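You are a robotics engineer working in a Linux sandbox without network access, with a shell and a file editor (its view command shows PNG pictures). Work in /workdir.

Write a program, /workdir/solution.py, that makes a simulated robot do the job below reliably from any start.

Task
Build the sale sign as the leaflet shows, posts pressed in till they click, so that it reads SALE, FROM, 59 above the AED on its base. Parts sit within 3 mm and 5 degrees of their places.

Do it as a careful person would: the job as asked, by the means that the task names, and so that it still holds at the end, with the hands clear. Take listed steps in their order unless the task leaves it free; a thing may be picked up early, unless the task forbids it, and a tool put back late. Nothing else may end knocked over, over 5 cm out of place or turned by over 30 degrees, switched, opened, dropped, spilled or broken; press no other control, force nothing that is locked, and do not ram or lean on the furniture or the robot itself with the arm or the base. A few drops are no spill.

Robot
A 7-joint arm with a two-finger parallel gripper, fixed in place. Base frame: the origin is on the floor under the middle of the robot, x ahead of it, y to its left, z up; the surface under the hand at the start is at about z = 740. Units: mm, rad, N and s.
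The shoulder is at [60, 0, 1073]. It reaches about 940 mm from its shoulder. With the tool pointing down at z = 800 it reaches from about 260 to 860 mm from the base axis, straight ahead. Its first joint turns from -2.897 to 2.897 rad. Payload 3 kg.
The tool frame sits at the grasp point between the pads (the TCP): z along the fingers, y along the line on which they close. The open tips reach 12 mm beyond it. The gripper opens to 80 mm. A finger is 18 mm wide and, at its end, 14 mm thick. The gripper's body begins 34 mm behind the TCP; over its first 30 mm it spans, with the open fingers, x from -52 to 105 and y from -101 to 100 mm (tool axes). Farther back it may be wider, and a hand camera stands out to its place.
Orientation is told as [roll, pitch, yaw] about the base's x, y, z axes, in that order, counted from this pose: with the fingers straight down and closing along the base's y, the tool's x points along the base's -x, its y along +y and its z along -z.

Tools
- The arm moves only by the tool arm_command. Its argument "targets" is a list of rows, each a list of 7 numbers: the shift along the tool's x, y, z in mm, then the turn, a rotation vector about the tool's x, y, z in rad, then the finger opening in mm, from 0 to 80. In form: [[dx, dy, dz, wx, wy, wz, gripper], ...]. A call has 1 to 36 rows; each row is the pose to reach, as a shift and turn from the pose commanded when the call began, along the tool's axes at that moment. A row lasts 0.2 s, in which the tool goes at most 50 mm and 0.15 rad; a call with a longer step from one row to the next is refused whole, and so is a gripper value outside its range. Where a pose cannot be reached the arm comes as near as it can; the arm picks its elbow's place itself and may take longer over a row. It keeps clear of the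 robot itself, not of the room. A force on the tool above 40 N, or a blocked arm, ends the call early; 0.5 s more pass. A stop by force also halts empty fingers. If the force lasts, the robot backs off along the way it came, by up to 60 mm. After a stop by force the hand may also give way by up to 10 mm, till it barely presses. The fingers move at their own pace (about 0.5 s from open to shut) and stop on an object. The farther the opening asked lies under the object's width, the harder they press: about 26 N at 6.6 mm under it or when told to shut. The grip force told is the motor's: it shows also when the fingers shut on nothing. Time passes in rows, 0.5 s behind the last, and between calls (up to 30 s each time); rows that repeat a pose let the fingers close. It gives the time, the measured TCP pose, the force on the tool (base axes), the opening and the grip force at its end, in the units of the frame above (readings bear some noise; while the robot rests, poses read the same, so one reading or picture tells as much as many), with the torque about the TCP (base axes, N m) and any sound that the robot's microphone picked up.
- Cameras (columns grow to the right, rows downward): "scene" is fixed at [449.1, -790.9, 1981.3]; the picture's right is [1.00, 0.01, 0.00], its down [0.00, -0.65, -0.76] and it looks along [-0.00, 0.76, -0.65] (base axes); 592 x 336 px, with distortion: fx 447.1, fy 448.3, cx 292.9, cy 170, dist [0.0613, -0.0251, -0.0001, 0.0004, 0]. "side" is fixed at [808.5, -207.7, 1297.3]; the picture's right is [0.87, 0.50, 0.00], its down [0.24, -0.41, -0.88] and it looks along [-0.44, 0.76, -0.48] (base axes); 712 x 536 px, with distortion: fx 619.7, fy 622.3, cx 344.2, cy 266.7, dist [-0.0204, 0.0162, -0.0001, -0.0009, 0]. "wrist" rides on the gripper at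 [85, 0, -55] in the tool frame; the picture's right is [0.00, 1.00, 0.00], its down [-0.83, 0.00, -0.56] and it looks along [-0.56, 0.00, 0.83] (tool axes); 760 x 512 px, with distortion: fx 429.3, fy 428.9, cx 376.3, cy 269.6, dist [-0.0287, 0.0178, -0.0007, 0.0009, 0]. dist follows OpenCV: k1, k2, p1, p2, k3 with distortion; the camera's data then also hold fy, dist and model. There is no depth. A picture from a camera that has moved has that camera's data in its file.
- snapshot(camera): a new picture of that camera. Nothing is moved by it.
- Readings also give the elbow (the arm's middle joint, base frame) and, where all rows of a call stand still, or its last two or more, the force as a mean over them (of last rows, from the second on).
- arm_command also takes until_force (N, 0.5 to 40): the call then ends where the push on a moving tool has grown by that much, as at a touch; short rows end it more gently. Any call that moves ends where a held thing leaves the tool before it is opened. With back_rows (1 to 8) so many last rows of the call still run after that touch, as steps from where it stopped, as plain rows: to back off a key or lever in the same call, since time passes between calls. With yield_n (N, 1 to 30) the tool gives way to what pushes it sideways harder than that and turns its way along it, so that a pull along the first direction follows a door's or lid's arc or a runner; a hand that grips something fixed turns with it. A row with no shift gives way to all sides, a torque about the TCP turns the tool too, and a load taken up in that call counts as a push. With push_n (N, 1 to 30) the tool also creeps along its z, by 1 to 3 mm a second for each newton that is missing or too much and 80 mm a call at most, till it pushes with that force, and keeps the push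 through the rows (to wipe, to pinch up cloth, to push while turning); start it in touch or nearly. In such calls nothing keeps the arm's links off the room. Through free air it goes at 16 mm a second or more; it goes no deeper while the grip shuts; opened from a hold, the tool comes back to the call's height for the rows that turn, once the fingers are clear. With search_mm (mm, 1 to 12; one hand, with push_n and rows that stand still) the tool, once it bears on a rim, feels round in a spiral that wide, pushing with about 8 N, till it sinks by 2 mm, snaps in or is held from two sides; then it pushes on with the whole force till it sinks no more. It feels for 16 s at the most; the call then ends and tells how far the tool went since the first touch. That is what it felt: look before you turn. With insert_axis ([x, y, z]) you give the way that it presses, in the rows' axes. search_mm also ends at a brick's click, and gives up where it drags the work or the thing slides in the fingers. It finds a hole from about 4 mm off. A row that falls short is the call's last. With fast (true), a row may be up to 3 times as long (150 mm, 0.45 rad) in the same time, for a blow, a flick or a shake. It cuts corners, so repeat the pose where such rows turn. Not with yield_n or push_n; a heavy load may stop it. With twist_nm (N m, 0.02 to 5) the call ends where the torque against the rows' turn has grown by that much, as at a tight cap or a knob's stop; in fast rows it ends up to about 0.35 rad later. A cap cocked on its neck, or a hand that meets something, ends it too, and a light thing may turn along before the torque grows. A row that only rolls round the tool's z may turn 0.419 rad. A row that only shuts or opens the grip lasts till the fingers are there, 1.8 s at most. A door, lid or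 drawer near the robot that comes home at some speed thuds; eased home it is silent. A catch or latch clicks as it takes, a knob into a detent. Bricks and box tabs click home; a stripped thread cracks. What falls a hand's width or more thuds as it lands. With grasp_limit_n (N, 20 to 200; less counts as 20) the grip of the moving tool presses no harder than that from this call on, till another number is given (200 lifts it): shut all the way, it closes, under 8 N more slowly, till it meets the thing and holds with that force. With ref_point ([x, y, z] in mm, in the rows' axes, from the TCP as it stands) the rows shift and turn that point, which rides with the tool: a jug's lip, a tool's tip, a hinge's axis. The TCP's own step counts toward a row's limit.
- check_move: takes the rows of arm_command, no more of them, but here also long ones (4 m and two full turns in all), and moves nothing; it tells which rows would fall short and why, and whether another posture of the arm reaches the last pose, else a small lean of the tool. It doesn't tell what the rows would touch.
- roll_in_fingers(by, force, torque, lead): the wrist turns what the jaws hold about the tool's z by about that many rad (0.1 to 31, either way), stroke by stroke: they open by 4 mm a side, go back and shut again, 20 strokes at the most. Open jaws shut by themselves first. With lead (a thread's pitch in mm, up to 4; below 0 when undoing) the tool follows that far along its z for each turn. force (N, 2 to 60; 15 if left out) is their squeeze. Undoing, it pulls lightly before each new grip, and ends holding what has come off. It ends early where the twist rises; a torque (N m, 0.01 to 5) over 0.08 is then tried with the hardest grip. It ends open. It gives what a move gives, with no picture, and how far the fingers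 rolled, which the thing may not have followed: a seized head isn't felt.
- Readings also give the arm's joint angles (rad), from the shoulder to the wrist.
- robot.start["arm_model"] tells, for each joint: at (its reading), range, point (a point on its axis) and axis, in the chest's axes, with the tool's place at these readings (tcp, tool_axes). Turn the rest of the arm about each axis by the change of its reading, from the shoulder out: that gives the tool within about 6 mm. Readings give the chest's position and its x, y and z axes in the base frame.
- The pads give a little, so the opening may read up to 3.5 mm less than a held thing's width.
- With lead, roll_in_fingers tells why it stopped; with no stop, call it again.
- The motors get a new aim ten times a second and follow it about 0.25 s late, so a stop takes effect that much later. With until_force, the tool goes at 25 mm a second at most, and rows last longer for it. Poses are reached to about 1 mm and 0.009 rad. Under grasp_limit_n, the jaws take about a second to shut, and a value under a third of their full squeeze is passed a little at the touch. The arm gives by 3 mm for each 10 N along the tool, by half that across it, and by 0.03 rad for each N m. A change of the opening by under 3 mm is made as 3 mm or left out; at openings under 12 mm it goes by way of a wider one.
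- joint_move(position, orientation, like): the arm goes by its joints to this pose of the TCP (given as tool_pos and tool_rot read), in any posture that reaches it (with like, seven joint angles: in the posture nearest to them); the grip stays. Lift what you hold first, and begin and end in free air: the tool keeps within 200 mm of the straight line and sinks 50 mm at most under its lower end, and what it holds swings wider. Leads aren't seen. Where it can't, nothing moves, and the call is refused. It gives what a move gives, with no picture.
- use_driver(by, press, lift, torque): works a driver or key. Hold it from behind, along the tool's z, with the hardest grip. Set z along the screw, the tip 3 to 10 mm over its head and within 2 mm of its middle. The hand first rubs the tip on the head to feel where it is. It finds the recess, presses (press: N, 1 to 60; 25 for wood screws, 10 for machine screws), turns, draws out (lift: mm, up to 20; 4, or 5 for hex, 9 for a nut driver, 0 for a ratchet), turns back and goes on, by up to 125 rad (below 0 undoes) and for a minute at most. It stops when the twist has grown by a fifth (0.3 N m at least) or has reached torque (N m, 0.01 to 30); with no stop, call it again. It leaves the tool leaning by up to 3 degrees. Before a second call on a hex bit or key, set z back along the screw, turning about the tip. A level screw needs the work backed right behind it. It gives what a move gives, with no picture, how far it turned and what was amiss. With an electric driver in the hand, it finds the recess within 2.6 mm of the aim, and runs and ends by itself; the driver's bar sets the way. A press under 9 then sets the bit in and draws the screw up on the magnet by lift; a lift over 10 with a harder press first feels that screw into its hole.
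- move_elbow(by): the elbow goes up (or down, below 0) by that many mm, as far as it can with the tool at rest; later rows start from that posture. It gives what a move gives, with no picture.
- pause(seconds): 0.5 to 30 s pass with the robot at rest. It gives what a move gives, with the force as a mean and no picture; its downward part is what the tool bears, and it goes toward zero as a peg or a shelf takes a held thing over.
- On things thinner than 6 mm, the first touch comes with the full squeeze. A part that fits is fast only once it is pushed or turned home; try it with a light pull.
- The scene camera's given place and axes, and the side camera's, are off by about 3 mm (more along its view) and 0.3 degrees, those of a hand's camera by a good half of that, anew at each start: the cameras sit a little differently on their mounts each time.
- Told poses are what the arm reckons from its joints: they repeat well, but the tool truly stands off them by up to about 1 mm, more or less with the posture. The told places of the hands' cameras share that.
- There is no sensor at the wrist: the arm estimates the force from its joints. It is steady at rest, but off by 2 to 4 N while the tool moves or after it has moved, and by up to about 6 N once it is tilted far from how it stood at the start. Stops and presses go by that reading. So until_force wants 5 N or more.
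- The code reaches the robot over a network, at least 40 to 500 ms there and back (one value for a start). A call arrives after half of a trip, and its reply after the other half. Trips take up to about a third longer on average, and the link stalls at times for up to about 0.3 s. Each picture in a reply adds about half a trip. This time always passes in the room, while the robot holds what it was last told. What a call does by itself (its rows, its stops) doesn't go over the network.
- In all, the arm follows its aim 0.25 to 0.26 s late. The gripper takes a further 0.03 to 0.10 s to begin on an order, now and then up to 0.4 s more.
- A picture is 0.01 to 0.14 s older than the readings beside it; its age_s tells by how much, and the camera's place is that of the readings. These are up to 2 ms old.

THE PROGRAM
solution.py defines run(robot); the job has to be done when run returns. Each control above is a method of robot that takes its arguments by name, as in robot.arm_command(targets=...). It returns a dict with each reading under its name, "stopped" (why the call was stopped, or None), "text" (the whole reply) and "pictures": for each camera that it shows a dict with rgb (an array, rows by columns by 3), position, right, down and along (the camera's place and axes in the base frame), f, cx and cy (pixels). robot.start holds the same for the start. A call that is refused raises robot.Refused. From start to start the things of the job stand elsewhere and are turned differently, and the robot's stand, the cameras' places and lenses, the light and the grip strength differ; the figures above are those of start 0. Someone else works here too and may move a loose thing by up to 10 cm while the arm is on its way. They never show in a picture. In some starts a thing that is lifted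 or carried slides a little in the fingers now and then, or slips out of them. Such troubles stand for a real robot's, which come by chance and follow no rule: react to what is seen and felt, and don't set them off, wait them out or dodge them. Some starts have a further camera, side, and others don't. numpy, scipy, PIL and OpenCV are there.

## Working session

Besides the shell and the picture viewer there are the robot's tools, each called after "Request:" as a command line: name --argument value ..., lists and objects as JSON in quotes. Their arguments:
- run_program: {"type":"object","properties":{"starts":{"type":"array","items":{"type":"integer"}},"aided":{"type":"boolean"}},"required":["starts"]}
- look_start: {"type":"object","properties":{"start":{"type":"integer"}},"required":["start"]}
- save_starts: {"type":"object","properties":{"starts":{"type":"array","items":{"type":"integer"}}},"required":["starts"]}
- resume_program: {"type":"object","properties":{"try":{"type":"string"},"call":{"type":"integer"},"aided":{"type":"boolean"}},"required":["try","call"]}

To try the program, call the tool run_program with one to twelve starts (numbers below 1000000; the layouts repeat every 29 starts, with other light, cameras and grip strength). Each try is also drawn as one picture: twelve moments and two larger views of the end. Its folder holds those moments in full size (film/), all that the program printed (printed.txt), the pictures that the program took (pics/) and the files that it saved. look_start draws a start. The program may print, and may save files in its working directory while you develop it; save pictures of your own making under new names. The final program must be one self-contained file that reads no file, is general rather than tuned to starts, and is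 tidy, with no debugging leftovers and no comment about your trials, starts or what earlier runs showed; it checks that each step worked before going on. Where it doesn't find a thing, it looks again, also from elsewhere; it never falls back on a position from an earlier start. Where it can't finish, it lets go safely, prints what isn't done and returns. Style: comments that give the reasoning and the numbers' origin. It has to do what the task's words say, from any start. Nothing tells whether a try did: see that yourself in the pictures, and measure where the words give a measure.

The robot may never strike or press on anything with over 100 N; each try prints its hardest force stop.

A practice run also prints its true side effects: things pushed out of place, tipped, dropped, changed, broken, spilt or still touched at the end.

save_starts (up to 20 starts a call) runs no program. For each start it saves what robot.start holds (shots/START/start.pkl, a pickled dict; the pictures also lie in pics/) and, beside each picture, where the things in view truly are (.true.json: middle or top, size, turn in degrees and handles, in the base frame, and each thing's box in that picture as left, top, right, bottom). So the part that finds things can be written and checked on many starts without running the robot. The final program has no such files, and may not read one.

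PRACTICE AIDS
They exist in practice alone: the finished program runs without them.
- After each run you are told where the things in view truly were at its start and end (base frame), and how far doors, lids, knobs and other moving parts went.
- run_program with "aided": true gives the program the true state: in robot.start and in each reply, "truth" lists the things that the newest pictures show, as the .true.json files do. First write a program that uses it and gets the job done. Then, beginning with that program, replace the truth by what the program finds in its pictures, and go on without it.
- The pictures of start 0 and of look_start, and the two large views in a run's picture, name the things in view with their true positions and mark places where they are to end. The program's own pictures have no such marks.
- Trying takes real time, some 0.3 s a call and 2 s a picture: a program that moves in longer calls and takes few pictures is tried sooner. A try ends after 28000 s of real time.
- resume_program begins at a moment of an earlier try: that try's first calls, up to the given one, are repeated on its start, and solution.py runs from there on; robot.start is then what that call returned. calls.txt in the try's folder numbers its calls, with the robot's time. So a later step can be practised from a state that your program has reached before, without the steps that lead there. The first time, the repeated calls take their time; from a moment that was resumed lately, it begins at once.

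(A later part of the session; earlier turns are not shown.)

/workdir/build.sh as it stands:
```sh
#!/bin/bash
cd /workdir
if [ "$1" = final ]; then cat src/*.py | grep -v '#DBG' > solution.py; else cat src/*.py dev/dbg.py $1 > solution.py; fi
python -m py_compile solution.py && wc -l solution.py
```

```bash
cd /workdir; sed -n 268,290p src/80_job.py; cat src/40_scene.py src/70_arm.py; cat dev/dbg.py dev/t_d.py dev/case.py dev/sum.sh
```

```text
        self.went(arm.move(raised(arm.aim, 30)))

    def make_room(self, thing, good, neighbours=()):
        """Slides a thing till good() holds; if it is hemmed in, one of the neighbours gives way first."""
        planner = self.planner
        plan = planner.shift(thing, good)
        if plan:
            return self.slide(thing, plan)
        for other in neighbours:
            with self.scene.supposing():
                other.local = None
                ideal = planner.shift(thing, good)
            aside = ideal and planner.shift(other, lambda: planner.shift(thing, good, [ideal[-1]]))
            if aside:
                return self.slide(other, aside)
        if thing in self.scene.parts:       # a fallen part may have to be worked out of its corner bit by bit
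            before = planner.openness(carry(thing.T, thing.shape.middle), thing)
            plan = planner.shift(thing, lambda: planner.openness(carry(thing.T, thing.shape.middle), thing) > before + 20)
            if plan:
                return self.slide(thing, plan)
        raise GiveUp(f"the {thing.name} cannot be brought within reach")

    def arrange(self):
# ----------------------------------------------------------------------------
# What is where
# ----------------------------------------------------------------------------

ON_TABLE = (5, 5, 0, 0, 0, 0.05)        # spreads for a thing that stands flat


def on_table_top(x, y):
    """Farther in is the robot's own stand; farther out, nothing could be fetched."""
    return (np.hypot(x, y) > 300) & (np.hypot(x, y) < 1080)


class Scene:
    """The things of the job, as last seen."""

    def __init__(self):
        self.base = Thing("base", BASE, None)
        self.holder = Thing("post holder", HOLDER, None)
        self.rack = Thing("card rack", RACK, None)
        self.bar = Thing("top bar", BAR, None)
        self.posts = [Thing(name, shape, at(x, 0, HOLDER_TOP), self.holder) for name, shape, x in (
            ("first long post", LONG_POST, 0), ("short post", SHORT_POST, -HOLDER_X), ("second long post", LONG_POST, HOLDER_X))]
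        self.numbers = [Thing("number card", NUMBER, at(x, SLOTS[2], RACK_FLOOR), self.rack) for x in (-85, 0, 85)]
        self.strips = [Thing(name, shape, at(10, y, RACK_FLOOR), self.rack)
                       for name, shape, y in (("FROM", FROM, SLOTS[0]), ("SALE", SALE, SLOTS[1]))]
        self.parts = self.posts + self.numbers + self.strips
        self.leaflet = None
        self.room = Thing("room", ROOM, None)

    def things(self, but=()):
        """All that has been found."""
        every = [self.base, self.holder, self.rack, self.bar, self.leaflet, self.room] + self.parts
        return [t for t in every if t and t not in but and (t.on or t).local is not None]

    def fixtures(self):
        """Those that stand on the table by themselves."""
        return [t for t in (self.base, self.holder, self.rack, self.bar) if t.local is not None and not (t.on or t.held)]

    def contents(self, thing):
        return [t for t in self.things() if t.on is thing]

    @contextlib.contextmanager
    def supposing(self):
        """Things may be moved about in thought; afterwards all are back."""
        kept = [(thing, thing.on, thing.local, thing.held) for thing in self.things()]
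        try:
            yield
        finally:
            for thing, *state in kept:
                thing.on, thing.local, thing.held = state

    def refine(self, views, thing, reach, step):
        """Fits a thing that stands on the table; gives the share of its edges that were met."""
        things, turn_step = self.things(), step / thing.shape.high[0]
        changes = flat_changes(reach, step, (reach // step + 1) // 2 * turn_step, turn_step)
        search_edges(views, thing, changes, things, cost=0.002 * norm(changes[:, :2], axis=1), blur=0.6 + 0.3 * step)
        # What is pressed into the base shows its place too; in holder and rack the parts have play.
        group = [thing] + [t for t in self.posts if t.on is thing is self.base]
        share, count = fit_edges(views, group, ON_TABLE, things)
        return share if count > 30 else 0.0

    def review(self, views, but):
        """What falls may knock other things a little aside."""
        for thing in self.fixtures():
            before = thing.T
            if thing is not but and self.refine(views, thing, 12, 2) < 0.45:
                thing.T = before
        for card in self.contents(self.rack):
            before = card.T
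            if card is not but and self.refine_part(views, card) < 0.6:
                card.T = before

    def refine_part(self, views, part):
        """Fits a part that is about to be taken; gives the share of its edges that were met."""
        things = self.things()
        if part.on is self.holder:
            spread = (0.5, 0.5, 0.5, 0.01, 0.01, 0.02)
        elif part.on is self.rack:      # a card may lean, and stand anywhere along its slot
            lean = np.arange(-0.15, 0.151, 0.5 / part.shape.high[2])
            search_edges(views, part, grid([0], (-1, -0.5, 0, 0.5, 1), [0], lean, [0], [0]), things)
            fit_edges(views, [part], (0, 0.7, 0, 0.02, 0, 0.01), things)
            along = grid(np.arange(-6, 6.1, 0.25), [0], [0], [0], [0], [0])
            search_edges(views, part, along, things, cost=0.01 * abs(along[:, 0]))
            spread = (1, 0.7, 0.3, 0.02, 0, 0.01)
        else:       # one picture does not tell heights well, so only where it lies on the table is fitted
            frame = part.lying()[0]
            changes = flat_changes(3, 0.5, 0.02, 0.005)
            search_edges(views, part, frame @ twist(changes) @ inv(frame), things, cost=0.01 * norm(changes, axis=1))
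            upright = abs(frame[:3, 2]).round()
            spread = np.r_[1 - upright, 0.01 * upright]
        return fit_edges(views, [part], spread, things, (4, 3, 2))[0]

    def refine_held(self, view, part):
        """Fits the part in the hand. Between the pads it can only have sunk or swung, so that is searched for.

        Only a post is also fitted across the pads: the camera sees a card edge on, and the bar is too dark.
        """
        start, spread, found = part.T, (0.7, 0, 0.5, 0, 0.006, 0), []
        if part.shape in POSTS:
            spread = (0.7, 0.7, 0.5, 0.012, 0.006, 0.01)
            fit_edges([view], [part], spread, [part], (6, 4, 3, 2))
            part.T = twist(untwist(part.T @ inv(start)) * (0, 1, 0, 1, 0, 1)) @ start
        square, lever = part.T, norm(part.corners(), axis=1).max()
        sinks, swings = grid(np.arange(-3, 28, 0.4), np.arange(-0.3, 0.3, 0.5 / lever)).T
        changes = np.c_[np.outer(sinks, unit(-view.hand[2, :3] * (1, 0, 1))), np.outer(swings, (0, 1, 0))]
        for slipped in (False, True):
            part.T = square
            if slipped:
                search_edges([view], part, changes, [part], cost=0.003 * np.hypot(sinks, swings * lever))
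            share, _ = fit_edges([view], [part], spread, [part], (3, 2, 2) if slipped else (4, 3, 2, 2))
            found.append((share - 0.1 * slipped, share, part.T))
        log("held", [f[1] for f in found], untwist(found[1][2] @ inv(start))[[0, 2, 4]] * (1, 1, 1e3))  #DBG
        _, share, part.T = max(found, key=lambda f: f[0])
        return share

    def seated(self, view, part):
        """Whether a part is seen at its place in the sign; a card by its print, if that faces the camera.

        A slanted view tells heights to about 3 mm, but a part that is caught on its way down is off by much more.
        """
        things, place = self.things(), part.T
        with self.supposing():
            if part.shape in CARDS and carry(inv(place), view.told[:3, 3])[1] < -100:
                matches = []
                for height in range(-4, 17, 2):
                    part.T = raised(place, height)
                    matches.append((print_match([view], part, things), height))
                log("seated", part.name, max(matches))  #DBG
                return max(matches)[0] > 0.6 and max(matches)[1] < 5
            middle = at(*part.shape.middle)
            changes = grid([0], [0], np.arange(-2, 14.1, 0.5), [0], np.arange(-7, 7.1, 0.5) / part.shape.size.max(), [0])
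            search_edges([view], part, middle @ twist(changes) @ inv(middle), things,
                         cost=0.01 * (abs(changes[:, 2]) + 100 * abs(changes[:, 4])))
            share, _ = fit_edges([view], [part], (0.7, 0.2, 1, 0.003, 0.005, 0.003), things)
            log("seated", part.name, share, part.off(place))  #DBG
            return share > 0.3 and part.off(place) < 5.5

    def lay_flat(self, views, part):
        """A part that seems to lie flat on the table does so exactly."""
        if part.off(part.flat()) < 3.5:
            part.T = part.flat()
            self.refine_part(views, part)

    def orient(self, views, card):
        """Tells the card's front and top from its print. Where none shows, the side that was seen is its back."""
        poses, matches = card.T @ half_turns(card.shape), print_matches(views, card, self.things())
        card.read = max(matches) > 0.5
        log("orient", matches)  #DBG
        if card.read:
            card.T = poses[np.argmax(matches)]
        else:
            eye = np.mean([view.told[:3, 3] for view in views], 0)
            card.T = max(poses, key=lambda T: np.sign(carry(inv(T), eye)[1]) + T[2, 2] / 2)

    def seat(self, part):
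        """Notes if a loose part stands upright in the holder or the rack."""
        carrier = self.holder if part.shape in POSTS else self.rack
        T = part.T
        local = inv(carrier.T) @ T
        if part.shape in POSTS:
            inside = min(norm(local[:3, 3] - (x, 0, HOLDER_TOP)) for x in (-HOLDER_X, 0, HOLDER_X)) < 4
        else:
            inside = abs(local[0, 3]) < RACK.high[0] and min(norm(local[1:3, 3] - (y, RACK_FLOOR)) for y in SLOTS) < 4
        if inside and local[2, 2] > 0.98 and part is not self.bar:
            part.on, part.local = carrier, local

    def locate(self, views, thing, allowed=on_table_top):
        """Looks for a thing by its colour and size, then by its edges. Tells whether it is found."""
        before, contents = thing.local, [t for t in self.parts if t.on is thing]
        plan = colour_map(views, "black" if thing in (self.base, self.bar) else "wood", 11, self.things(but=[thing] + contents))
        best = (0.0, before)
        for score, T in find_patches(plan, *thing.shape.high[:2], allowed):
            if before is not None:      # it may have been moved, but will not have been turned round
                turns = [np.pi * (abs(yaw_of(inv(before) @ T)) > np.pi / 2)]
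            else:
                turns = (0, np.pi) if contents else (0,)
            ways = []
            for turn in turns:
                thing.T = T @ at(yaw=turn)
                share = self.refine(views, thing, 16, 2)
                with self.supposing():
                    standing = [fit_edges(views, [t], (2, 2, 0, 0, 0, 0), self.things())[0] for t in contents[:5]]
                ways.append((share + np.mean(standing or [0]), share, thing.T))
            _, share, T = max(ways, key=lambda way: way[0])
            best = max(best, (score * share, T), key=lambda b: b[0])
        thing.local = best[1] if best[0] > 0.3 else before
        log("locate", thing.name, best[0])  #DBG
        return best[0] > 0.3

    def face_base(self, views):
        """Turns the base's frame so that the red label with the AED is on its -y side. Tells whether that was seen."""
        label = grid(np.linspace(-70, 40, 23), [-20.2], [19, 23, 27])
        seen = []
        for _ in range(2):
            seen.append(colour_share(views, self.base, label, "red", self.things()))
            self.base.T = self.base.T @ at(yaw=np.pi)
        log("label", seen)  #DBG
        if seen[1][0] > seen[0][0]:
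            self.base.T = self.base.T @ at(yaw=np.pi)
        return max(seen)[0] > 0.3 and min(seen)[0] < 0.15

    def read_numbers(self, views):
        """Names the cards by the two upper side strokes: 5 has the left one, 3 the right one, 9 both."""
        names = {(True, False): "5", (False, True): "3", (True, True): "9"}
        for card in self.numbers:
            fit_edges(views, [card], (3, 0.5, 0, 0.02, 0, 0), self.things())
            strokes = []
            for side in (-1, 1):
                rows = [colour_share(views, card, grid(side * np.linspace(6, 26, 21), [-1.6], [z]), "red", self.things())
                        for z in (60, 63, 66)]
                strokes.append(min(1 - red if count else 0 for red, count in rows))
            log("digit", strokes, card.local[:3, 3])  #DBG
            card.name = names.get(tuple(bool(stroke > 0.15) for stroke in strokes), "unread card")
        for card in self.strips:
            self.refine_part(views, card)
        for card in self.numbers + self.strips:
            card.print = print_of(views, card, self.things())
        log("prints", [(np.isfinite(c.print).mean(), np.nanstd(c.print)) for c in self.numbers + self.strips])  #DBG
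        return {"5", "9"} <= {card.name for card in self.numbers} and all(np.isfinite(c.print).mean() > 0.3 for c in self.strips)


# ----------------------------------------------------------------------------
# Moving
# ----------------------------------------------------------------------------

class Trouble(Exception):
    """Something did not go as planned; the step may be tried again."""


class GiveUp(Exception):
    """The job cannot be finished."""


class Arm:
    """The robot's controls, in terms of tool poses."""

    def __init__(self, robot):
        self.robot, self.grip, self.clicks = robot, 80.0, 0
        self.note(robot.start)
        self.aim = self.T

    def note(self, reply):
        self.T = pose(reply["tool_pos"], Rotation.from_euler("xyz", reply["tool_rot"]).as_matrix() @ FINGERS_DOWN)
        self.q, self.opening = np.array(reply["joint angles"]), reply["opening"]
        self.force, self.stopped = np.array(reply["contact_force"]), reply["stopped"]
        heard = [line for line in reply["text"].splitlines() if line.startswith("heard")]
        self.clicks += any("snap" in line or "click" in line for line in heard)
        if self.stopped:        # the robot then takes the pose that it has as the commanded one
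            self.aim = self.T
        odd(reply)  #DBG

    def move(self, goal, step=30.0, **options):
        """Straight to a pose. Tells whether the move ran to its end."""
        while True:
            change = untwist(inv(self.aim) @ goal)
            count = int(max(norm(change[:3]) / step, norm(change[3:]) / 0.1)) + 1
            rows = [[*(change * (i + 1) / count).tolist(), self.grip] for i in range(min(count, 36))]
            self.aim = self.aim @ twist(rows[-1][:6])
            self.note(self.robot.arm_command(targets=rows, **options))
            if self.stopped or count <= 36:
                return not self.stopped

    def lower(self, depth, force, step=3.0):
        """Down (or up) till a touch with this force. Tells whether there was one."""
        return not self.move(raised(self.aim, -depth), step, until_force=force)

    def wipe(self, goal, force):
        """Sideways to a pose, pressing down with this force; the robot sets the height."""
        self.move(goal, 7, push_n=force, insert_axis=(-self.aim[2, :3]).tolist())
        self.aim = self.T

    def jump(self, goal, posture):
        """To a pose by the joints."""
        with warnings.catch_warnings():       # with a level hand the angles are not unique, but any will do
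            warnings.simplefilter("ignore")
            turn = Rotation.from_matrix(goal[:3, :3] @ FINGERS_DOWN).as_euler("xyz")
        reply = self.robot.joint_move(position=goal[:3, 3].tolist(), orientation=turn.tolist(), like=posture.tolist())
        self.aim = goal
        self.note(reply)
        return not self.stopped

    def jaws(self, opening):
        if opening != self.grip:
            self.grip = float(opening)
            self.note(self.robot.arm_command(targets=[[0, 0, 0, 0, 0, 0, self.grip]]))

    def shut(self, gently):
        """Gently is the least that the gripper has, 20 N; the jaws then take a second longer."""
        self.grip = 0.0
        self.note(self.robot.arm_command(targets=[[0] * 7] * (8 if gently else 1), grasp_limit_n=20 if gently else 200))

    def rest(self, seconds=0.5):
        self.note(self.robot.pause(seconds=seconds))

    def picture(self):
        return self.robot.snapshot(camera="wrist")["pictures"]["wrist"]


import pickle as _pk, time as _time
np.set_printoptions(precision=2, suppress=True, linewidth=200)
_LOG=[]; _KEPT=[]; _STATE={'t':0,'truth':None}
def _fmt(a):
    if isinstance(a,(float,np.floating)): return '%.2f'%a
    if isinstance(a,np.ndarray): return '['+' '.join('%.1f'%x if abs(x)>=10 else '%.2f'%x for x in a.ravel())+']'
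    if isinstance(a,(list,tuple)): return '('+' '.join(_fmt(x) for x in a)+')'
    return str(a)
def log(*a): _LOG.append('%5.0f #%d '%(_STATE['t'],len(_KEPT)-1)+' '.join(_fmt(x) for x in a))
def odd(r):
    _STATE['t']=r['time_s']
    extra=[l for l in r['text'].split('\n') if l.split(':')[0] not in ('time_s','tool_pos','tool_rot','contact_force','torque','opening','finger_force','joint angles','elbow','chest position','chest axes','mean force','stops so far') and not l.startswith('joints allow') and 'changed by as much' not in l and l.strip()]
    if extra: log('  !!',extra)
    leg=_STATE.pop('leg',None)
    if leg and r['stopped']: log('  LEG',leg[0],leg[1],np.array(r['joint angles']))
def _picture(self):
    r=self.robot.snapshot(camera='wrist'); _STATE['truth']=r.get('truth'); return r['pictures']['wrist']
Arm.picture=_picture
def keep(job,view):
    p=dict(view.lens); p['rgb']=cv2.imencode('.png',p['rgb'])[1]
    S=job.scene; every=[S.base,S.holder,S.rack,S.bar]+S.parts
    _KEPT.append(dict(pic=p,opening=view.opening,mount=view.mount,q=job.arm.q,T=job.arm.T,truth=_STATE['truth'],t=_STATE['t'],prints=[t.print for t in every] if any(t.lost for t in every) else None,room=S.room.local,flags=[(t.lost,t.read) for t in every],leaflet=S.leaflet and (S.leaflet.shape.boxes,S.leaflet.T),
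        state=[(t.name,None if t.on is None else every.index(t.on),t.local,t.held) for t in every]))
def compare(job):
    T=_STATE['truth']
    if not T: return
    for t in (T if isinstance(T,list) else T['things']):
        for n,th in (('sign base',job.scene.base),('post holder',job.scene.holder),('card rack',job.scene.rack),('black top bar',job.scene.bar)):
            if t['name']==n and not th.held and th.local is not None: log('truth',n,th.T[:2,3]-t['centre'][:2],np.degrees(wrap(yaw_of(th.T)-np.radians(t['yaw']))))
def finish():
    import resource; log('rss',resource.getrusage(resource.RUSAGE_SELF).ru_maxrss//1000)
    open('log.txt','w').write('\n'.join(_LOG)+'\n'); _pk.dump(_KEPT,open('kept.pkl','wb'))
_NAMES={'first long post':'long post','second long post':'long post','short post':'short post','5':'five','9':'nine','FROM':'red word','SALE':'white word','top bar':'top bar'}
def true_of(part):
    T=[t for t in (_STATE['truth'] or []) if _NAMES.get(part.name,'?') in t['name']]
    if part.local is not None: T=sorted(T,key=lambda t:norm(t['centre']-carry(part.T,part.shape.middle)))[:1]
    return [(np.array(t['centre']),t['tilt']) for t in T]
_PLAN={'drop':0.0,'slide':0.0,'only':None}; _HAD=set()
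def mishap(job,when,way=None):
    part,arm=job.load,job.arm
    if part is None or (part.name,when) in _HAD: return
    _HAD.add((part.name,when))
    if _PLAN['only'] and part.name not in _PLAN['only']: return
    rng=np.random.default_rng(int(abs(job.scene.base.T[0,3])*1000)+len(_HAD))
    if when=='lift' and rng.random()<_PLAN['slide']:
        s=rng.uniform(5,14 if part.shape in CARDS else 11 if part.shape is BAR else 23); th=rng.normal()*0.02
        arm.jaws(arm.opening+5); arm.move(raised(arm.aim,s)@twist([0,0,0,0,th,0])); arm.jaws(0); log('FORCED SLIDE',s,th*1e3)
    if when=='carry' and rng.random()<_PLAN.get(part.name,_PLAN['drop']):
        f=rng.uniform(0.15,0.9); K=job.kinematics; q=way[0]+f*(way[1]-way[0]); T=K.forward(q)[0]; arm.jump(T,q)
        d=unit(K.forward(q+0.05*(way[1]-way[0]))[0][:3,3]-T[:3,3])*rng.uniform(3,12); d=inv(T)[:3,:3]@d
        rows=[[*(d*(i+1)).tolist(),0,0,0,0 if i<1 else arm.opening+8] for i in range(4)]
        arm.aim=arm.aim@twist(rows[-1][:6]); arm.note(arm.robot.arm_command(targets=rows)); arm.grip=1.; arm.jaws(0); log('FORCED DROP',f,arm.T[:3,3]); job.went(True)
from case import *
r,s,i=map(int,sys.argv[1:4])
J,v=job_at(r,s,i); S=J.scene; P=J.planner; step=next(st for st in J.steps if st.part.on is not S.base); part=step.part
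print(part.name,part.T[2,:3].round(2),carry(part.T,part.shape.middle).round(0),part.read)
def slide(th,pl): print('SLIDE',th.name,pl[1],(carry(pl[2],th.shape.middle)-carry(th.T,th.shape.middle)).round(0),pl[0].end[:3,2].round(2)); th.T=pl[2]; th in S.parts and setattr(th,'T',th.flat())
J.slide=slide
for n in range(7):
    t=time.time()
    try: tr=J.plan(step,[])
    except GiveUp as e: print(e,time.time()-t); break
    if not tr: print('  t',time.time()-t); continue
    print(tr.step.carrier.name,tr.dead_end,round(tr.cost,2),tr.grip[:3,3].round(0),'take',(part.T@tr.grip)[:3,2].round(2),'put',(tr.step.carrier.T@tr.place@tr.grip)[:3,2].round(2),tr.place[:3,3].round(0),tr.place[2,:3].round(1),'t %.1f'%(time.time()-t))
    if tr.step.carrier is S.base: break
    part.on,part.local=None,tr.step.carrier.T@tr.place
    if tr.step.carrier is not TABLE_TOP: part.read=True
    S.seat(part)
import load
from load import *
START=pickle.load(open(glob.glob('/workdir/shots/*/start.pkl')[0],'rb'))
def job_at(r,s,i):
    class R: start=START
    K=kept(r,s); v,S=restore(K[i]); J=Job(R); J.scene=S; J.planner=Planner(J.kinematics,S); J.arm.q=K[i]['q']; J.arm.T=J.arm.aim=K[i]['T']
    if S.room.local is None: S.room.local=find_table([restore(k)[0] for k in K[:6]],J.kinematics.shoulder,S.fixtures())
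    if S.numbers[0].print is None:
        for k in K[::-1]:
            if k.get('prints'):
                for t,p in zip([S.base,S.holder,S.rack,S.bar]+S.parts,k['prints']): t.print=p
                break
    five,nine=(next(c for c in S.numbers if c.name==n) for n in '59'); base=S.base; outer=(-POST_X,POST_X)
    J.steps=[post_step(S.posts[0], base, outer), post_step(S.posts[1], base, [0]), post_step(S.posts[2], base, outer),card_step(five, base, -POST_X / 2, 0), card_step(nine, base, POST_X / 2, 0),card_step(S.strips[0], base, 0, 100), card_step(S.strips[1], base, 0, 140), bar_step(S.bar, base)]
    return J,v
#!/bin/bash
# key lines of the logs of a run
for d in /workdir/runs/$(printf %03d $1)_start${2:-*}; do echo "--- $(basename $d)"; grep -E "FORCED|TROUBLE|GIVEUP|SLIPPED| lies | slide |rss|opening|found again| plan (table|card|post)" $d/log.txt | cut -c1-${3:-130}; done
```

```bash
cd /workdir; ./build.sh; grep -n "_PLAN" solution.py | head
```

```text
2302 solution.py
2221:            if step.part.name == _PLAN.get("until"): return  #DBG
2288:_PLAN={'drop':0.0,'slide':0.0,'only':None}; _HAD=set()
2293:    if _PLAN['only'] and part.name not in _PLAN['only']: return
2295:    if when=='lift' and rng.random()<_PLAN['slide']:
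2298:    if when=='carry' and rng.random()<_PLAN.get(part.name,_PLAN['drop']):
```

Request:
run_program --starts '[40,41,42,43,44,45,46,47,48,49,50,51]'

```text
start 40: the program ran to its end; ended at 376 s after 217 calls; force stops 0; side effects: none; picture: runs/028_start40/film.png
truly, at the start (base frame, mm): sign base middle [505.0, 512.0, 757.0], turned 75.0 degrees; number nine card middle [220.0, 736.0, 798.0], turned -46.0 degrees; number five card middle [338.0, 613.0, 798.0], turned -46.0 degrees; red word strip middle [195.0, 581.0, 768.0], turned -46.0 degrees; white word strip middle [239.0, 622.0, 773.0], turned -46.0 degrees; black top bar middle [544.0, 209.0, 748.0], turned 126.0 degrees; long post middle [640.0, 309.0, 862.0], turned -33.0 degrees; short post middle [590.0, 342.0, 809.0], turned -33.0 degrees; long post middle [690.0, 276.0, 862.0], turned -33.0 degrees; number three card middle [279.0, 675.0, 798.0], turned -46.0 degrees; card rack middle [234.0, 631.0, 751.0], turned -46.0 degrees
truly, at the end (base frame, mm): sign base middle [505.0, 512.0, 757.0], turned 75.0 degrees; number nine card middle [516.0, 551.0, 824.0], turned 75.0 degrees; number five card middle [495.0, 473.0, 824.0], turned 75.0 degrees; red word strip middle [505.0, 512.0, 894.0], turned 75.0 degrees; white word strip middle [505.0, 513.0, 939.0], turned 75.0 degrees; black top bar middle [506.0, 512.0, 974.0], turned 75.0 degrees; long post middle [484.0, 433.0, 868.0], turned 75.0 degrees; short post middle [505.0, 512.0, 814.0], turned -104.0 degrees; long post middle [526.0, 591.0, 868.0], turned 75.0 degrees; sale sign leaflet middle [812.0, 606.0, 873.0], turned -46.0 degrees; post holder middle [640.0, 309.0, 754.0], turned -33.0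 degrees
The sign is built.

start 41: the program ran to its end; ended at 430 s after 228 calls; force stops 0; side effects: none; picture: runs/028_start41/film.png
truly, at the start (base frame, mm): sign base middle [426.0, 486.0, 757.0], turned 26.0 degrees; number nine card middle [292.0, 792.0, 798.0], turned -63.0 degrees; number five card middle [369.0, 640.0, 798.0], turned -63.0 degrees; red word strip middle [224.0, 650.0, 768.0], turned -63.0 degrees; white word strip middle [277.0, 678.0, 773.0], turned -63.0 degrees; black top bar middle [571.0, 123.0, 748.0], turned -68.0 degrees; long post middle [624.0, 378.0, 862.0], turned -12.0 degrees; short post middle [565.0, 391.0, 809.0], turned -12.0 degrees; long post middle [682.0, 366.0, 862.0], turned -12.0 degrees; number three card middle [331.0, 716.0, 798.0], turned -63.0 degrees; card rack middle [275.0, 688.0, 751.0], turned -63.0 degrees
truly, at the end (base frame, mm): sign base middle [426.0, 486.0, 757.0], turned 26.0 degrees; number nine card middle [461.0, 504.0, 824.0], turned 26.0 degrees; number five card middle [388.0, 467.0, 824.0], turned 26.0 degrees; red word strip middle [426.0, 487.0, 894.0], turned 26.0 degrees; white word strip middle [426.0, 486.0, 939.0], turned 26.0 degrees; black top bar middle [426.0, 486.0, 974.0], turned -154.0 degrees; long post middle [352.0, 450.0, 868.0], turned 26.0 degrees; short post middle [426.0, 486.0, 814.0], turned -153.0 degrees; long post middle [499.0, 522.0, 868.0], turned 26.0 degrees; post holder middle [624.0, 378.0, 754.0], turned -12.0 degrees; sale sign leaflet middle [736.0, 572.0, 873.0], turned -50.0 degrees
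The sign is built.

start 42: the program ran to its end; ended at 793 s after 424 calls; force stops 0; side effects: none; picture: runs/028_start42/film.png
truly, at the start (base frame, mm): sign base middle [449.0, 393.0, 757.0], turned -55.0 degrees; number nine card middle [386.0, 804.0, 798.0], turned -68.0 degrees; number five card middle [449.0, 646.0, 798.0], turned -68.0 degrees; red word strip middle [305.0, 670.0, 768.0], turned -68.0 degrees; white word strip middle [361.0, 692.0, 773.0], turned -68.0 degrees; black top bar middle [732.0, 519.0, 748.0], turned 119.0 degrees; long post middle [646.0, 428.0, 862.0], turned -63.0 degrees; short post middle [619.0, 481.0, 809.0], turned -63.0 degrees; long post middle [673.0, 374.0, 862.0], turned -63.0 degrees
truly, at the end (base frame, mm): sign base middle [449.0, 393.0, 757.0], turned -55.0 degrees; number nine card middle [473.0, 359.0, 824.0], turned -55.0 degrees; number five card middle [425.0, 426.0, 824.0], turned -55.0 degrees; red word strip middle [449.0, 392.0, 894.0], turned -55.0 degrees; white word strip middle [449.0, 393.0, 939.0], turned -55.0 degrees; black top bar middle [449.0, 392.0, 974.0], turned 125.0 degrees; long post middle [496.0, 326.0, 868.0], turned -55.0 degrees; short post middle [449.0, 393.0, 814.0], turned -55.0 degrees; long post middle [402.0, 459.0, 868.0], turned 126.0 degrees
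The sign is built.

start 43: the program ran to its end; ended at 602 s after 386 calls; force stops 0; side effects: none; picture: runs/028_start43/film.png
truly, at the start (base frame, mm): sign base middle [400.0, 472.0, 757.0], turned -127.0 degrees; number nine card middle [285.0, 775.0, 798.0], turned -58.0 degrees; number five card middle [375.0, 630.0, 798.0], turned -58.0 degrees; red word strip middle [229.0, 628.0, 768.0], turned -58.0 degrees; white word strip middle [280.0, 660.0, 773.0], turned -58.0 degrees; black top bar middle [590.0, 597.0, 748.0], turned 119.0 degrees; long post middle [689.0, 302.0, 862.0], turned -24.0 degrees; short post middle [634.0, 326.0, 809.0], turned -24.0 degrees; long post middle [744.0, 277.0, 862.0], turned -24.0 degrees; post holder middle [689.0, 302.0, 754.0], turned -24.0 degrees
truly, at the end (base frame, mm): sign base middle [400.0, 472.0, 757.0], turned -127.0 degrees; number nine card middle [375.0, 439.0, 824.0], turned -127.0 degrees; number five card middle [423.0, 504.0, 824.0], turned -127.0 degrees; red word strip middle [399.0, 472.0, 894.0], turned -127.0 degrees; white word strip middle [399.0, 472.0, 939.0], turned -126.0 degrees; black top bar middle [399.0, 471.0, 974.0], turned 54.0 degrees; long post middle [351.0, 406.0, 868.0], turned -127.0 degrees; short post middle [400.0, 472.0, 814.0], turned -126.0 degrees; long post middle [448.0, 537.0, 868.0], turned -126.0 degrees; number three card middle [331.0, 703.0, 798.0], turned -58.0 degrees; card rack middle [278.0, 670.0, 751.0], turned -58.0 degrees
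The sign is built.

start 44: the program ran to its end; ended at 467 s after 273 calls; force stops 0; side effects: none; picture: runs/028_start44/film.png
truly, at the start (base frame, mm): sign base middle [529.0, 409.0, 757.0], turned -99.0 degrees; number nine card middle [234.0, 632.0, 798.0], turned -28.0 degrees; number five card middle [384.0, 551.0, 798.0], turned -28.0 degrees; red word strip middle [258.0, 477.0, 768.0], turned -28.0 degrees; white word strip middle [287.0, 529.0, 773.0], turned -28.0 degrees; black top bar middle [548.0, 176.0, 748.0], turned 18.0 degrees; long post middle [752.0, 300.0, 862.0], turned -26.0 degrees; short post middle [698.0, 327.0, 809.0], turned -26.0 degrees; long post middle [806.0, 274.0, 862.0], turned -26.0 degrees
truly, at the end (base frame, mm): sign base middle [529.0, 409.0, 757.0], turned -99.0 degrees; number nine card middle [523.0, 369.0, 824.0], turned -99.0 degrees; number five card middle [535.0, 449.0, 824.0], turned -99.0 degrees; red word strip middle [529.0, 410.0, 894.0], turned -99.0 degrees; white word strip middle [530.0, 410.0, 939.0], turned -99.0 degrees; black top bar middle [530.0, 409.0, 974.0], turned -99.0 degrees; long post middle [516.0, 329.0, 868.0], turned 81.0 degrees; short post middle [529.0, 409.0, 814.0], turned -99.0 degrees; long post middle [542.0, 490.0, 868.0], turned 81.0 degrees; number three card middle [309.0, 591.0, 798.0], turned -28.0 degrees; card rack middle [279.0, 536.0, 751.0], turned -28.0 degrees
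The top bar has shifted in the fingers, so it is set down and taken anew.
The sign is built.

start 45: the program ran to its end; ended at 496 s after 297 calls; force stops 0; side effects: none; picture: runs/028_start45/film.png
truly, at the start (base frame, mm): sign base middle [422.0, 580.0, 757.0], turned 45.0 degrees; number nine card middle [120.0, 864.0, 798.0], turned -60.0 degrees; number five card middle [204.0, 716.0, 798.0], turned -60.0 degrees; red word strip middle [59.0, 719.0, 768.0], turned -60.0 degrees; white word strip middle [111.0, 749.0, 773.0], turned -60.0 degrees; black top bar middle [489.0, 383.0, 748.0], turned 20.0 degrees; long post middle [633.0, 518.0, 862.0], turned -25.0 degrees; short post middle [579.0, 544.0, 809.0], turned -25.0 degrees; long post middle [687.0, 493.0, 862.0], turned -25.0 degrees
truly, at the end (base frame, mm): sign base middle [422.0, 580.0, 757.0], turned 45.0 degrees; number nine card middle [451.0, 608.0, 824.0], turned 45.0 degrees; number five card middle [393.0, 551.0, 824.0], turned 45.0 degrees; red word strip middle [422.0, 580.0, 894.0], turned 45.0 degrees; white word strip middle [423.0, 581.0, 939.0], turned 45.0 degrees; black top bar middle [422.0, 580.0, 974.0], turned -136.0 degrees; long post middle [364.0, 523.0, 868.0], turned -135.0 degrees; short post middle [422.0, 580.0, 814.0], turned -135.0 degrees; long post middle [480.0, 637.0, 868.0], turned 44.0 degrees; post holder middle [633.0, 518.0, 754.0], turned -25.0 degrees; sale sign leaflet middle [717.0, 733.0, 873.0], turned -36.0 degrees
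The 9 has shifted in the fingers, so it is set down and taken anew.
The sign is built.

start 46: the program ran to its end; ended at 492 s after 304 calls; force stops 0; side effects: none; picture: runs/028_start46/film.png
truly, at the start (base frame, mm): sign base middle [453.0, 474.0, 757.0], turned 85.0 degrees; number nine card middle [272.0, 790.0, 798.0], turned -38.0 degrees; number five card middle [407.0, 687.0, 798.0], turned -38.0 degrees; red word strip middle [271.0, 633.0, 768.0], turned -38.0 degrees; white word strip middle [307.0, 681.0, 773.0], turned -38.0 degrees; black top bar middle [409.0, 207.0, 748.0], turned 83.0 degrees; long post middle [731.0, 409.0, 862.0], turned -23.0 degrees; short post middle [676.0, 432.0, 809.0], turned -23.0 degrees; long post middle [786.0, 385.0, 862.0], turned -23.0 degrees
truly, at the end (base frame, mm): sign base middle [453.0, 474.0, 757.0], turned 85.0 degrees; number nine card middle [457.0, 515.0, 824.0], turned 84.0 degrees; number five card middle [449.0, 434.0, 824.0], turned 84.0 degrees; red word strip middle [452.0, 474.0, 894.0], turned 84.0 degrees; white word strip middle [453.0, 475.0, 939.0], turned 85.0 degrees; black top bar middle [453.0, 475.0, 974.0], turned -95.0 degrees; long post middle [445.0, 393.0, 868.0], turned 85.0 degrees; short post middle [453.0, 474.0, 814.0], turned -95.0 degrees; long post middle [460.0, 556.0, 868.0], turned -95.0 degrees; sale sign leaflet middle [734.0, 683.0, 873.0], turned -47.0 degrees; post holder middle [731.0, 409.0, 754.0], turned -23.0 degrees
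The 9 has shifted in the fingers, so it is set down and taken anew.
Trying again: the base is not where it was.
The sign is built.

start 47: the program ran to its end; ended at 759 s after 434 calls; force stops 0; side effects: none; picture: runs/028_start47/film.png
truly, at the start (base frame, mm): sign base middle [714.0, -7.0, 757.0], turned -55.0 degrees; number nine card middle [710.0, 403.0, 798.0], turned -87.0 degrees; number five card middle [718.0, 233.0, 798.0], turned -87.0 degrees; red word strip middle [590.0, 302.0, 768.0], turned -87.0 degrees; white word strip middle [650.0, 305.0, 773.0], turned -87.0 degrees; black top bar middle [520.0, -224.0, 748.0], turned -134.0 degrees; long post middle [804.0, -268.0, 862.0], turned -86.0 degrees; short post middle [799.0, -208.0, 809.0], turned -86.0 degrees; long post middle [808.0, -327.0, 862.0], turned -86.0 degrees; post holder middle [804.0, -268.0, 754.0], turned -86.0 degrees
truly, at the end (base frame, mm): sign base middle [714.0, -7.0, 757.0], turned -55.0 degrees; number nine card middle [737.0, -41.0, 824.0], turned -55.0 degrees; number five card middle [690.0, 27.0, 824.0], turned -55.0 degrees; red word strip middle [713.0, -6.0, 894.0], turned -55.0 degrees; white word strip middle [714.0, -7.0, 939.0], turned -55.0 degrees; black top bar middle [713.0, -7.0, 974.0], turned -55.0 degrees; long post middle [667.0, 60.0, 868.0], turned 125.0 degrees; short post middle [714.0, -7.0, 814.0], turned 125.0 degrees; long post middle [760.0, -74.0, 868.0], turned 124.0 degrees; post holder middle [804.0, -268.0, 754.0], turned -86.0 degrees
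The 5 has shifted in the fingers, so it is set down and taken anew.
The 9 has shifted in the fingers, so it is set down and taken anew.
Trying again: the FROM slipped out of the fingers.
Trying again: the top bar slipped out of the fingers.
Trying again: the top bar is not where it was.
The sign is built.

start 48: the program ran to its end; ended at 544 s after 284 calls; force stops 0; side effects: none; picture: runs/028_start48/film.png
truly, at the start (base frame, mm): sign base middle [518.0, 633.0, 757.0], turned -45.0 degrees; number nine card middle [181.0, 837.0, 798.0], turned -43.0 degrees; number five card middle [306.0, 722.0, 798.0], turned -43.0 degrees; red word strip middle [166.0, 681.0, 768.0], turned -43.0 degrees; white word strip middle [207.0, 725.0, 773.0], turned -43.0 degrees; black top bar middle [380.0, 482.0, 748.0], turned 157.0 degrees; long post middle [690.0, 391.0, 862.0], turned -73.0 degrees; short post middle [672.0, 449.0, 809.0], turned -73.0 degrees; long post middle [707.0, 334.0, 862.0], turned -73.0 degrees
truly, at the end (base frame, mm): sign base middle [503.0, 608.0, 757.0], turned -45.0 degrees; number nine card middle [532.0, 579.0, 824.0], turned -45.0 degrees; number five card middle [474.0, 637.0, 824.0], turned -45.0 degrees; red word strip middle [503.0, 608.0, 894.0], turned -45.0 degrees; white word strip middle [503.0, 607.0, 939.0], turned -44.0 degrees; black top bar middle [503.0, 608.0, 974.0], turned -45.0 degrees; long post middle [561.0, 550.0, 868.0], turned -44.0 degrees; short post middle [503.0, 608.0, 814.0], turned -45.0 degrees; long post middle [445.0, 665.0, 868.0], turned 136.0 degrees; number three card middle [243.0, 760.0, 798.0], turned -42.0 degrees
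The sign is built.

start 49: the program ran to its end; ended at 1115 s after 553 calls; force stops 0; side effects: none; picture: runs/028_start49/film.png
truly, at the start (base frame, mm): sign base middle [359.0, 343.0, 757.0], turned 22.0 degrees; number nine card middle [302.0, 756.0, 798.0], turned -49.0 degrees; number five card middle [413.0, 628.0, 798.0], turned -49.0 degrees; red word strip middle [269.0, 602.0, 768.0], turned -49.0 degrees; white word strip middle [315.0, 642.0, 773.0], turned -49.0 degrees; black top bar middle [542.0, 527.0, 748.0], turned -28.0 degrees; long post middle [598.0, 207.0, 862.0], turned -76.0 degrees; short post middle [583.0, 265.0, 809.0], turned -76.0 degrees; long post middle [612.0, 149.0, 862.0], turned -76.0 degrees; post holder middle [598.0, 207.0, 754.0], turned -76.0 degrees
truly, at the end (base frame, mm): sign base middle [359.0, 343.0, 757.0], turned 22.0 degrees; number nine card middle [397.0, 359.0, 824.0], turned 22.0 degrees; number five card middle [322.0, 327.0, 824.0], turned 22.0 degrees; red word strip middle [360.0, 344.0, 894.0], turned 23.0 degrees; white word strip middle [359.0, 344.0, 939.0], turned 22.0 degrees; black top bar middle [359.0, 344.0, 974.0], turned -158.0 degrees; long post middle [435.0, 374.0, 868.0], turned -158.0 degrees; short post middle [359.0, 343.0, 814.0], turned 23.0 degrees; long post middle [284.0, 312.0, 868.0], turned 22.0 degrees; post holder middle [597.0, 207.0, 754.0], turned -76.0 degrees
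Trying again: the card rack is not where it was.
The SALE has shifted in the fingers, so it is set down and taken anew.
The SALE has shifted in the fingers, so it is set down and taken anew.
The SALE has shifted in the fingers, so it is set down and taken anew.
Trying again: the SALE is not where it was.
Trying again: the hand met something at the SALE.
The top bar has shifted in the fingers, so it is set down and taken anew.
The sign is built.

start 50: the program ran to its end; ended at 437 s after 259 calls; force stops 0; side effects: none; picture: runs/028_start50/film.png
truly, at the start (base frame, mm): sign base middle [523.0, 537.0, 757.0], turned -117.0 degrees; number nine card middle [356.0, 841.0, 798.0], turned -60.0 degrees; number five card middle [443.0, 695.0, 798.0], turned -60.0 degrees; red word strip middle [297.0, 696.0, 768.0], turned -60.0 degrees; white word strip middle [349.0, 726.0, 773.0], turned -60.0 degrees; black top bar middle [517.0, 233.0, 748.0], turned 176.0 degrees; long post middle [683.0, 333.0, 862.0], turned -54.0 degrees; short post middle [648.0, 381.0, 809.0], turned -54.0 degrees; long post middle [719.0, 285.0, 862.0], turned -54.0 degrees; post holder middle [683.0, 333.0, 754.0], turned -54.0 degrees
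truly, at the end (base frame, mm): sign base middle [523.0, 537.0, 757.0], turned -117.0 degrees; number nine card middle [504.0, 501.0, 824.0], turned -118.0 degrees; number five card middle [542.0, 574.0, 824.0], turned -117.0 degrees; red word strip middle [523.0, 538.0, 894.0], turned -117.0 degrees; white word strip middle [523.0, 538.0, 939.0], turned -118.0 degrees; black top bar middle [524.0, 538.0, 974.0], turned 63.0 degrees; long post middle [485.0, 465.0, 868.0], turned 63.0 degrees; short post middle [523.0, 537.0, 814.0], turned -117.0 degrees; long post middle [560.0, 610.0, 868.0], turned 63.0 degrees; number three card middle [396.0, 747.0, 798.0], turned -60.0 degrees; card rack middle [342.0, 716.0, 751.0], turned -60.0 degrees
The sign is built.

start 51: the program ran to its end; ended at 774 s after 432 calls; force stops 0; side effects: none; picture: runs/028_start51/film.png
truly, at the start (base frame, mm): sign base middle [482.0, 580.0, 757.0], turned -164.0 degrees; number nine card middle [59.0, 791.0, 798.0], turned -17.0 degrees; number five card middle [221.0, 740.0, 798.0], turned -17.0 degrees; red word strip middle [112.0, 643.0, 768.0], turned -17.0 degrees; white word strip middle [130.0, 701.0, 773.0], turned -17.0 degrees; black top bar middle [463.0, 212.0, 748.0], turned -87.0 degrees; long post middle [648.0, 420.0, 862.0], turned -58.0 degrees; short post middle [616.0, 471.0, 809.0], turned -58.0 degrees; long post middle [680.0, 369.0, 862.0], turned -58.0 degrees; number three card middle [140.0, 766.0, 798.0], turned -17.0 degrees; card rack middle [121.0, 706.0, 751.0], turned -17.0 degrees
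truly, at the end (base frame, mm): sign base middle [482.0, 580.0, 757.0], turned -164.0 degrees; number nine card middle [443.0, 569.0, 824.0], turned -164.0 degrees; number five card middle [521.0, 592.0, 824.0], turned -164.0 degrees; red word strip middle [482.0, 580.0, 894.0], turned -164.0 degrees; white word strip middle [482.0, 581.0, 939.0], turned -164.0 degrees; black top bar middle [482.0, 580.0, 974.0], turned -165.0 degrees; long post middle [404.0, 558.0, 868.0], turned -164.0 degrees; short post middle [482.0, 580.0, 814.0], turned -164.0 degrees; long post middle [561.0, 603.0, 868.0], turned -164.0 degrees; number three card middle [140.0, 765.0, 798.0], turned -17.0 degrees; card rack middle [121.0, 705.0, 751.0], turned -17.0 degrees; sale sign leaflet middle [652.0, 762.0, 873.0], turned -42.0 degrees
The SALE has shifted in the fingers, so it is set down and taken anew.
The SALE has shifted in the fingers, so it is set down and taken anew.
The SALE has shifted in the fingers, so it is set down and taken anew.
The sign is built.
```

```bash
cd /workdir; cat chk2.py | head -40; ls runs/028_start40; cd dev; ./sum.sh 28 | cut -c1-140
```

```text
import re,json,glob,pickle
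from lib0 import *
np.set_printoptions(precision=3,suppress=True,linewidth=200)
txt=open('runs/003_start9/printed.txt').read()
pos=[eval(x) for x in re.findall(r'tool_pos: (.*)',txt)]; rot=[eval(x) for x in re.findall(r'tool_rot: (.*)',txt)]
qs=[eval(x) for x in re.findall(r'joint angles: (.*)',txt)]
d=pickle.load(open('shots/9/start.pkl','rb')); am=d['arm_model']
def fk(q):
    R=np.eye(3); t=np.zeros(3)
    for i in range(7):
        Ri=Rot.from_rotvec(np.array(am['axis'][i])*(q[i]-am['at'][i])).as_matrix(); p=np.array(am['point'][i])
        t=t+R@(p-Ri@p); R=R@Ri
    return R@am['tcp']+t+[0,0,1073], R@np.array(am['tool_axes']).T
for f,p,r,q in zip(sorted(glob.glob('runs/003_start9/pics/*wrist.json'))[1:],pos,rot,qs):
    w=json.load(open(f)); R=rot_of(r)
    P,Rf=fk(q)
    print(R.T@(np.array(w['position'])-p), R.T@w['along'], R.T@w['right'], P-p, Rot.from_matrix(Rf.T@R).as_rotvec(), w['age_s'])
calls.txt
film
film.png
kept.pkl
log.txt
pics
printed.txt
solution.py
--- 028_start40
  376 #62 rss 271
--- 028_start41
  429 #69 rss 270
--- 028_start42
  210 #35 slide card rack [-14.0 -70.0 0.00] 38 [0.00 0.00 -1.00]
  244 #37 found again card rack [-0.08 -0.12 0.00]
  595 #86 lies None True [0.00 0.00 1.00] [634.6 149.2 765.0]
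  654 #94 slide top bar [18.0 -108.0 0.00] 0 [0.42 0.24 -0.88]
  716 #100 lies None True [0.00 0.00 1.00] [750.5 409.6 748.0]
  756 #107 slide card rack [11.5 57.2 0.00] 38 [0.00 0.00 -1.00]
  786 #109 found again card rack [-0.13 -1.16 0.00]
  793 #110 rss 315
--- 028_start43
  602 #103 rss 296
--- 028_start44
  373 #64 SLIPPED
  413 #70 lies None True [0.00 0.00 1.00] [549.9 175.6 748.0]
  467 #78 rss 278
--- 028_start45
  203 #32 slide card rack [-28.0 -70.0 0.00] 38 [0.00 0.00 -1.00]
  230 #34 found again card rack [-0.73 -1.54 0.00]
  304 #51 SLIPPED
  462 #79 slide card rack [21.3 52.5 0.00] 38 [0.00 0.00 -1.00]
  490 #81 found again card rack [-0.09 -1.13 0.00]
  496 #82 rss 277
--- 028_start46
  207 #35 slide card rack [-14.0 -28.0 0.00] 38 [0.00 0.00 -1.00]
  236 #37 found again card rack [-0.52 0.25 0.00]
  252 #40 SLIPPED
  434 #70 TROUBLE the base is not where it was
  492 #84 rss 343
--- 028_start47
  195 #32 SLIPPED
  259 #42 SLIPPED
  378 #56 TROUBLE the FROM slipped out of the fingers
  412 #62 lies None True [-0.02 -0.97 0.25] [621.4 212.4 754.6]
  412 #62 plan card rack 3.32 [43.3 -11.7 20.0] [0.00 1.00 0.00] [84.8 -62.5 84.0] [1.00 0.06 0.00]
  526 #74 lies None True [1.00 -0.06 -0.00] [593.7 246.5 823.6]
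  639 #94 TROUBLE the top bar slipped out of the fingers
  674 #100 lies None True [0.00 0.00 1.00] [516.0 -219.8 748.0]
  682 #101 TROUBLE the top bar is not where it was
  715 #107 lies None True [0.00 0.00 1.00] [501.3 -292.5 748.0]
  758 #117 rss 298
--- 028_start48
   68 #10 slide base [-14.0 -28.0 0.00] 60 [0.00 0.00 -1.00]
   93 #12 found again base [-0.59 2.53 0.00]
  277 #38 slide card rack [0.00 -56.0 0.00] 38 [0.00 0.00 -1.00]
  304 #40 found again card rack [0.61 -0.63 0.00]
  512 #74 slide card rack [-0.07 37.4 0.00] 38 [0.00 0.00 -1.00]
  538 #76 found again card rack [-0.50 -0.28 0.00]
  543 #77 rss 273
--- 028_start49
  444 #66 TROUBLE the card rack is not where it was
  452 #67 found again card rack [0.61 -0.82 0.00]
  488 #75 SLIPPED
  506 #78 SLIPPED
  527 #81 SLIPPED
  534 #82 TROUBLE the SALE is not where it was
  587 #89 lies None False [-0.01 0.05 1.00] [298.3 653.9 772.6]
  587 #89 plan card rack 2.94 [-65.0 0.00 35.0] [0.00 0.00 -1.00] [-108.0 -62.5 8.00] [0.00 0.00 -1.00]
  694 #102 lies None False [0.00 0.31 0.95] [195.5 694.4 774.0]
  694 #102 plan table 2.06 [0.00 3.68 42.3] [0.00 -0.21 -0.98] [23.4 551.5 0.00] [0.00 -0.21 -0.98]
  711 #103 TROUBLE the hand met something at the SALE
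  766 #110 lies None False [0.00 0.00 1.00] [189.2 688.6 773.0]
  766 #110 plan card rack 1.70 [0.00 0.00 35.0] [0.00 0.00 -1.00] [-108.0 -62.5 8.00] [0.00 0.00 -1.00]
  859 #124 lies None False [-0.00 0.00 1.00] [189.1 689.1 773.0]
  859 #124 plan card rack 1.70 [0.00 0.00 35.0] [0.00 0.00 -1.00] [-108.0 -62.5 8.00] [0.00 0.00 -1.00]
  937 #137 lies card rack True [0.00 -0.00 1.00] [189.2 689.4 773.0]
 1008 #147 SLIPPED
 1052 #153 lies None True [0.00 0.00 1.00] [541.6 527.2 748.0]
 1114 #162 rss 330
--- 028_start50
  210 #38 slide card rack [-28.0 -98.0 0.00] 38 [0.00 0.00 -1.00]
  238 #40 found again card rack [1.29 0.09 0.00]
  408 #69 slide card rack [21.8 78.4 0.00] 38 [0.00 0.00 -1.00]
  431 #71 found again card rack [1.82 -1.22 0.00]
  437 #72 rss 275
--- 028_start51
  413 #70 SLIPPED
  427 #73 SLIPPED
  440 #76 SLIPPED
  532 #92 lies None True [0.00 -1.00 0.00] [481.5 687.9 741.5]
  532 #92 plan card rack 3.94 [43.3 -14.3 25.0] [-0.39 0.92 0.00] [3.40 -62.5 84.0] [0.27 0.88 -0.39]
  646 #104 lies None True [0.99 -0.10 0.00] [83.9 657.6 823.1]
  773 #120 rss 336
```

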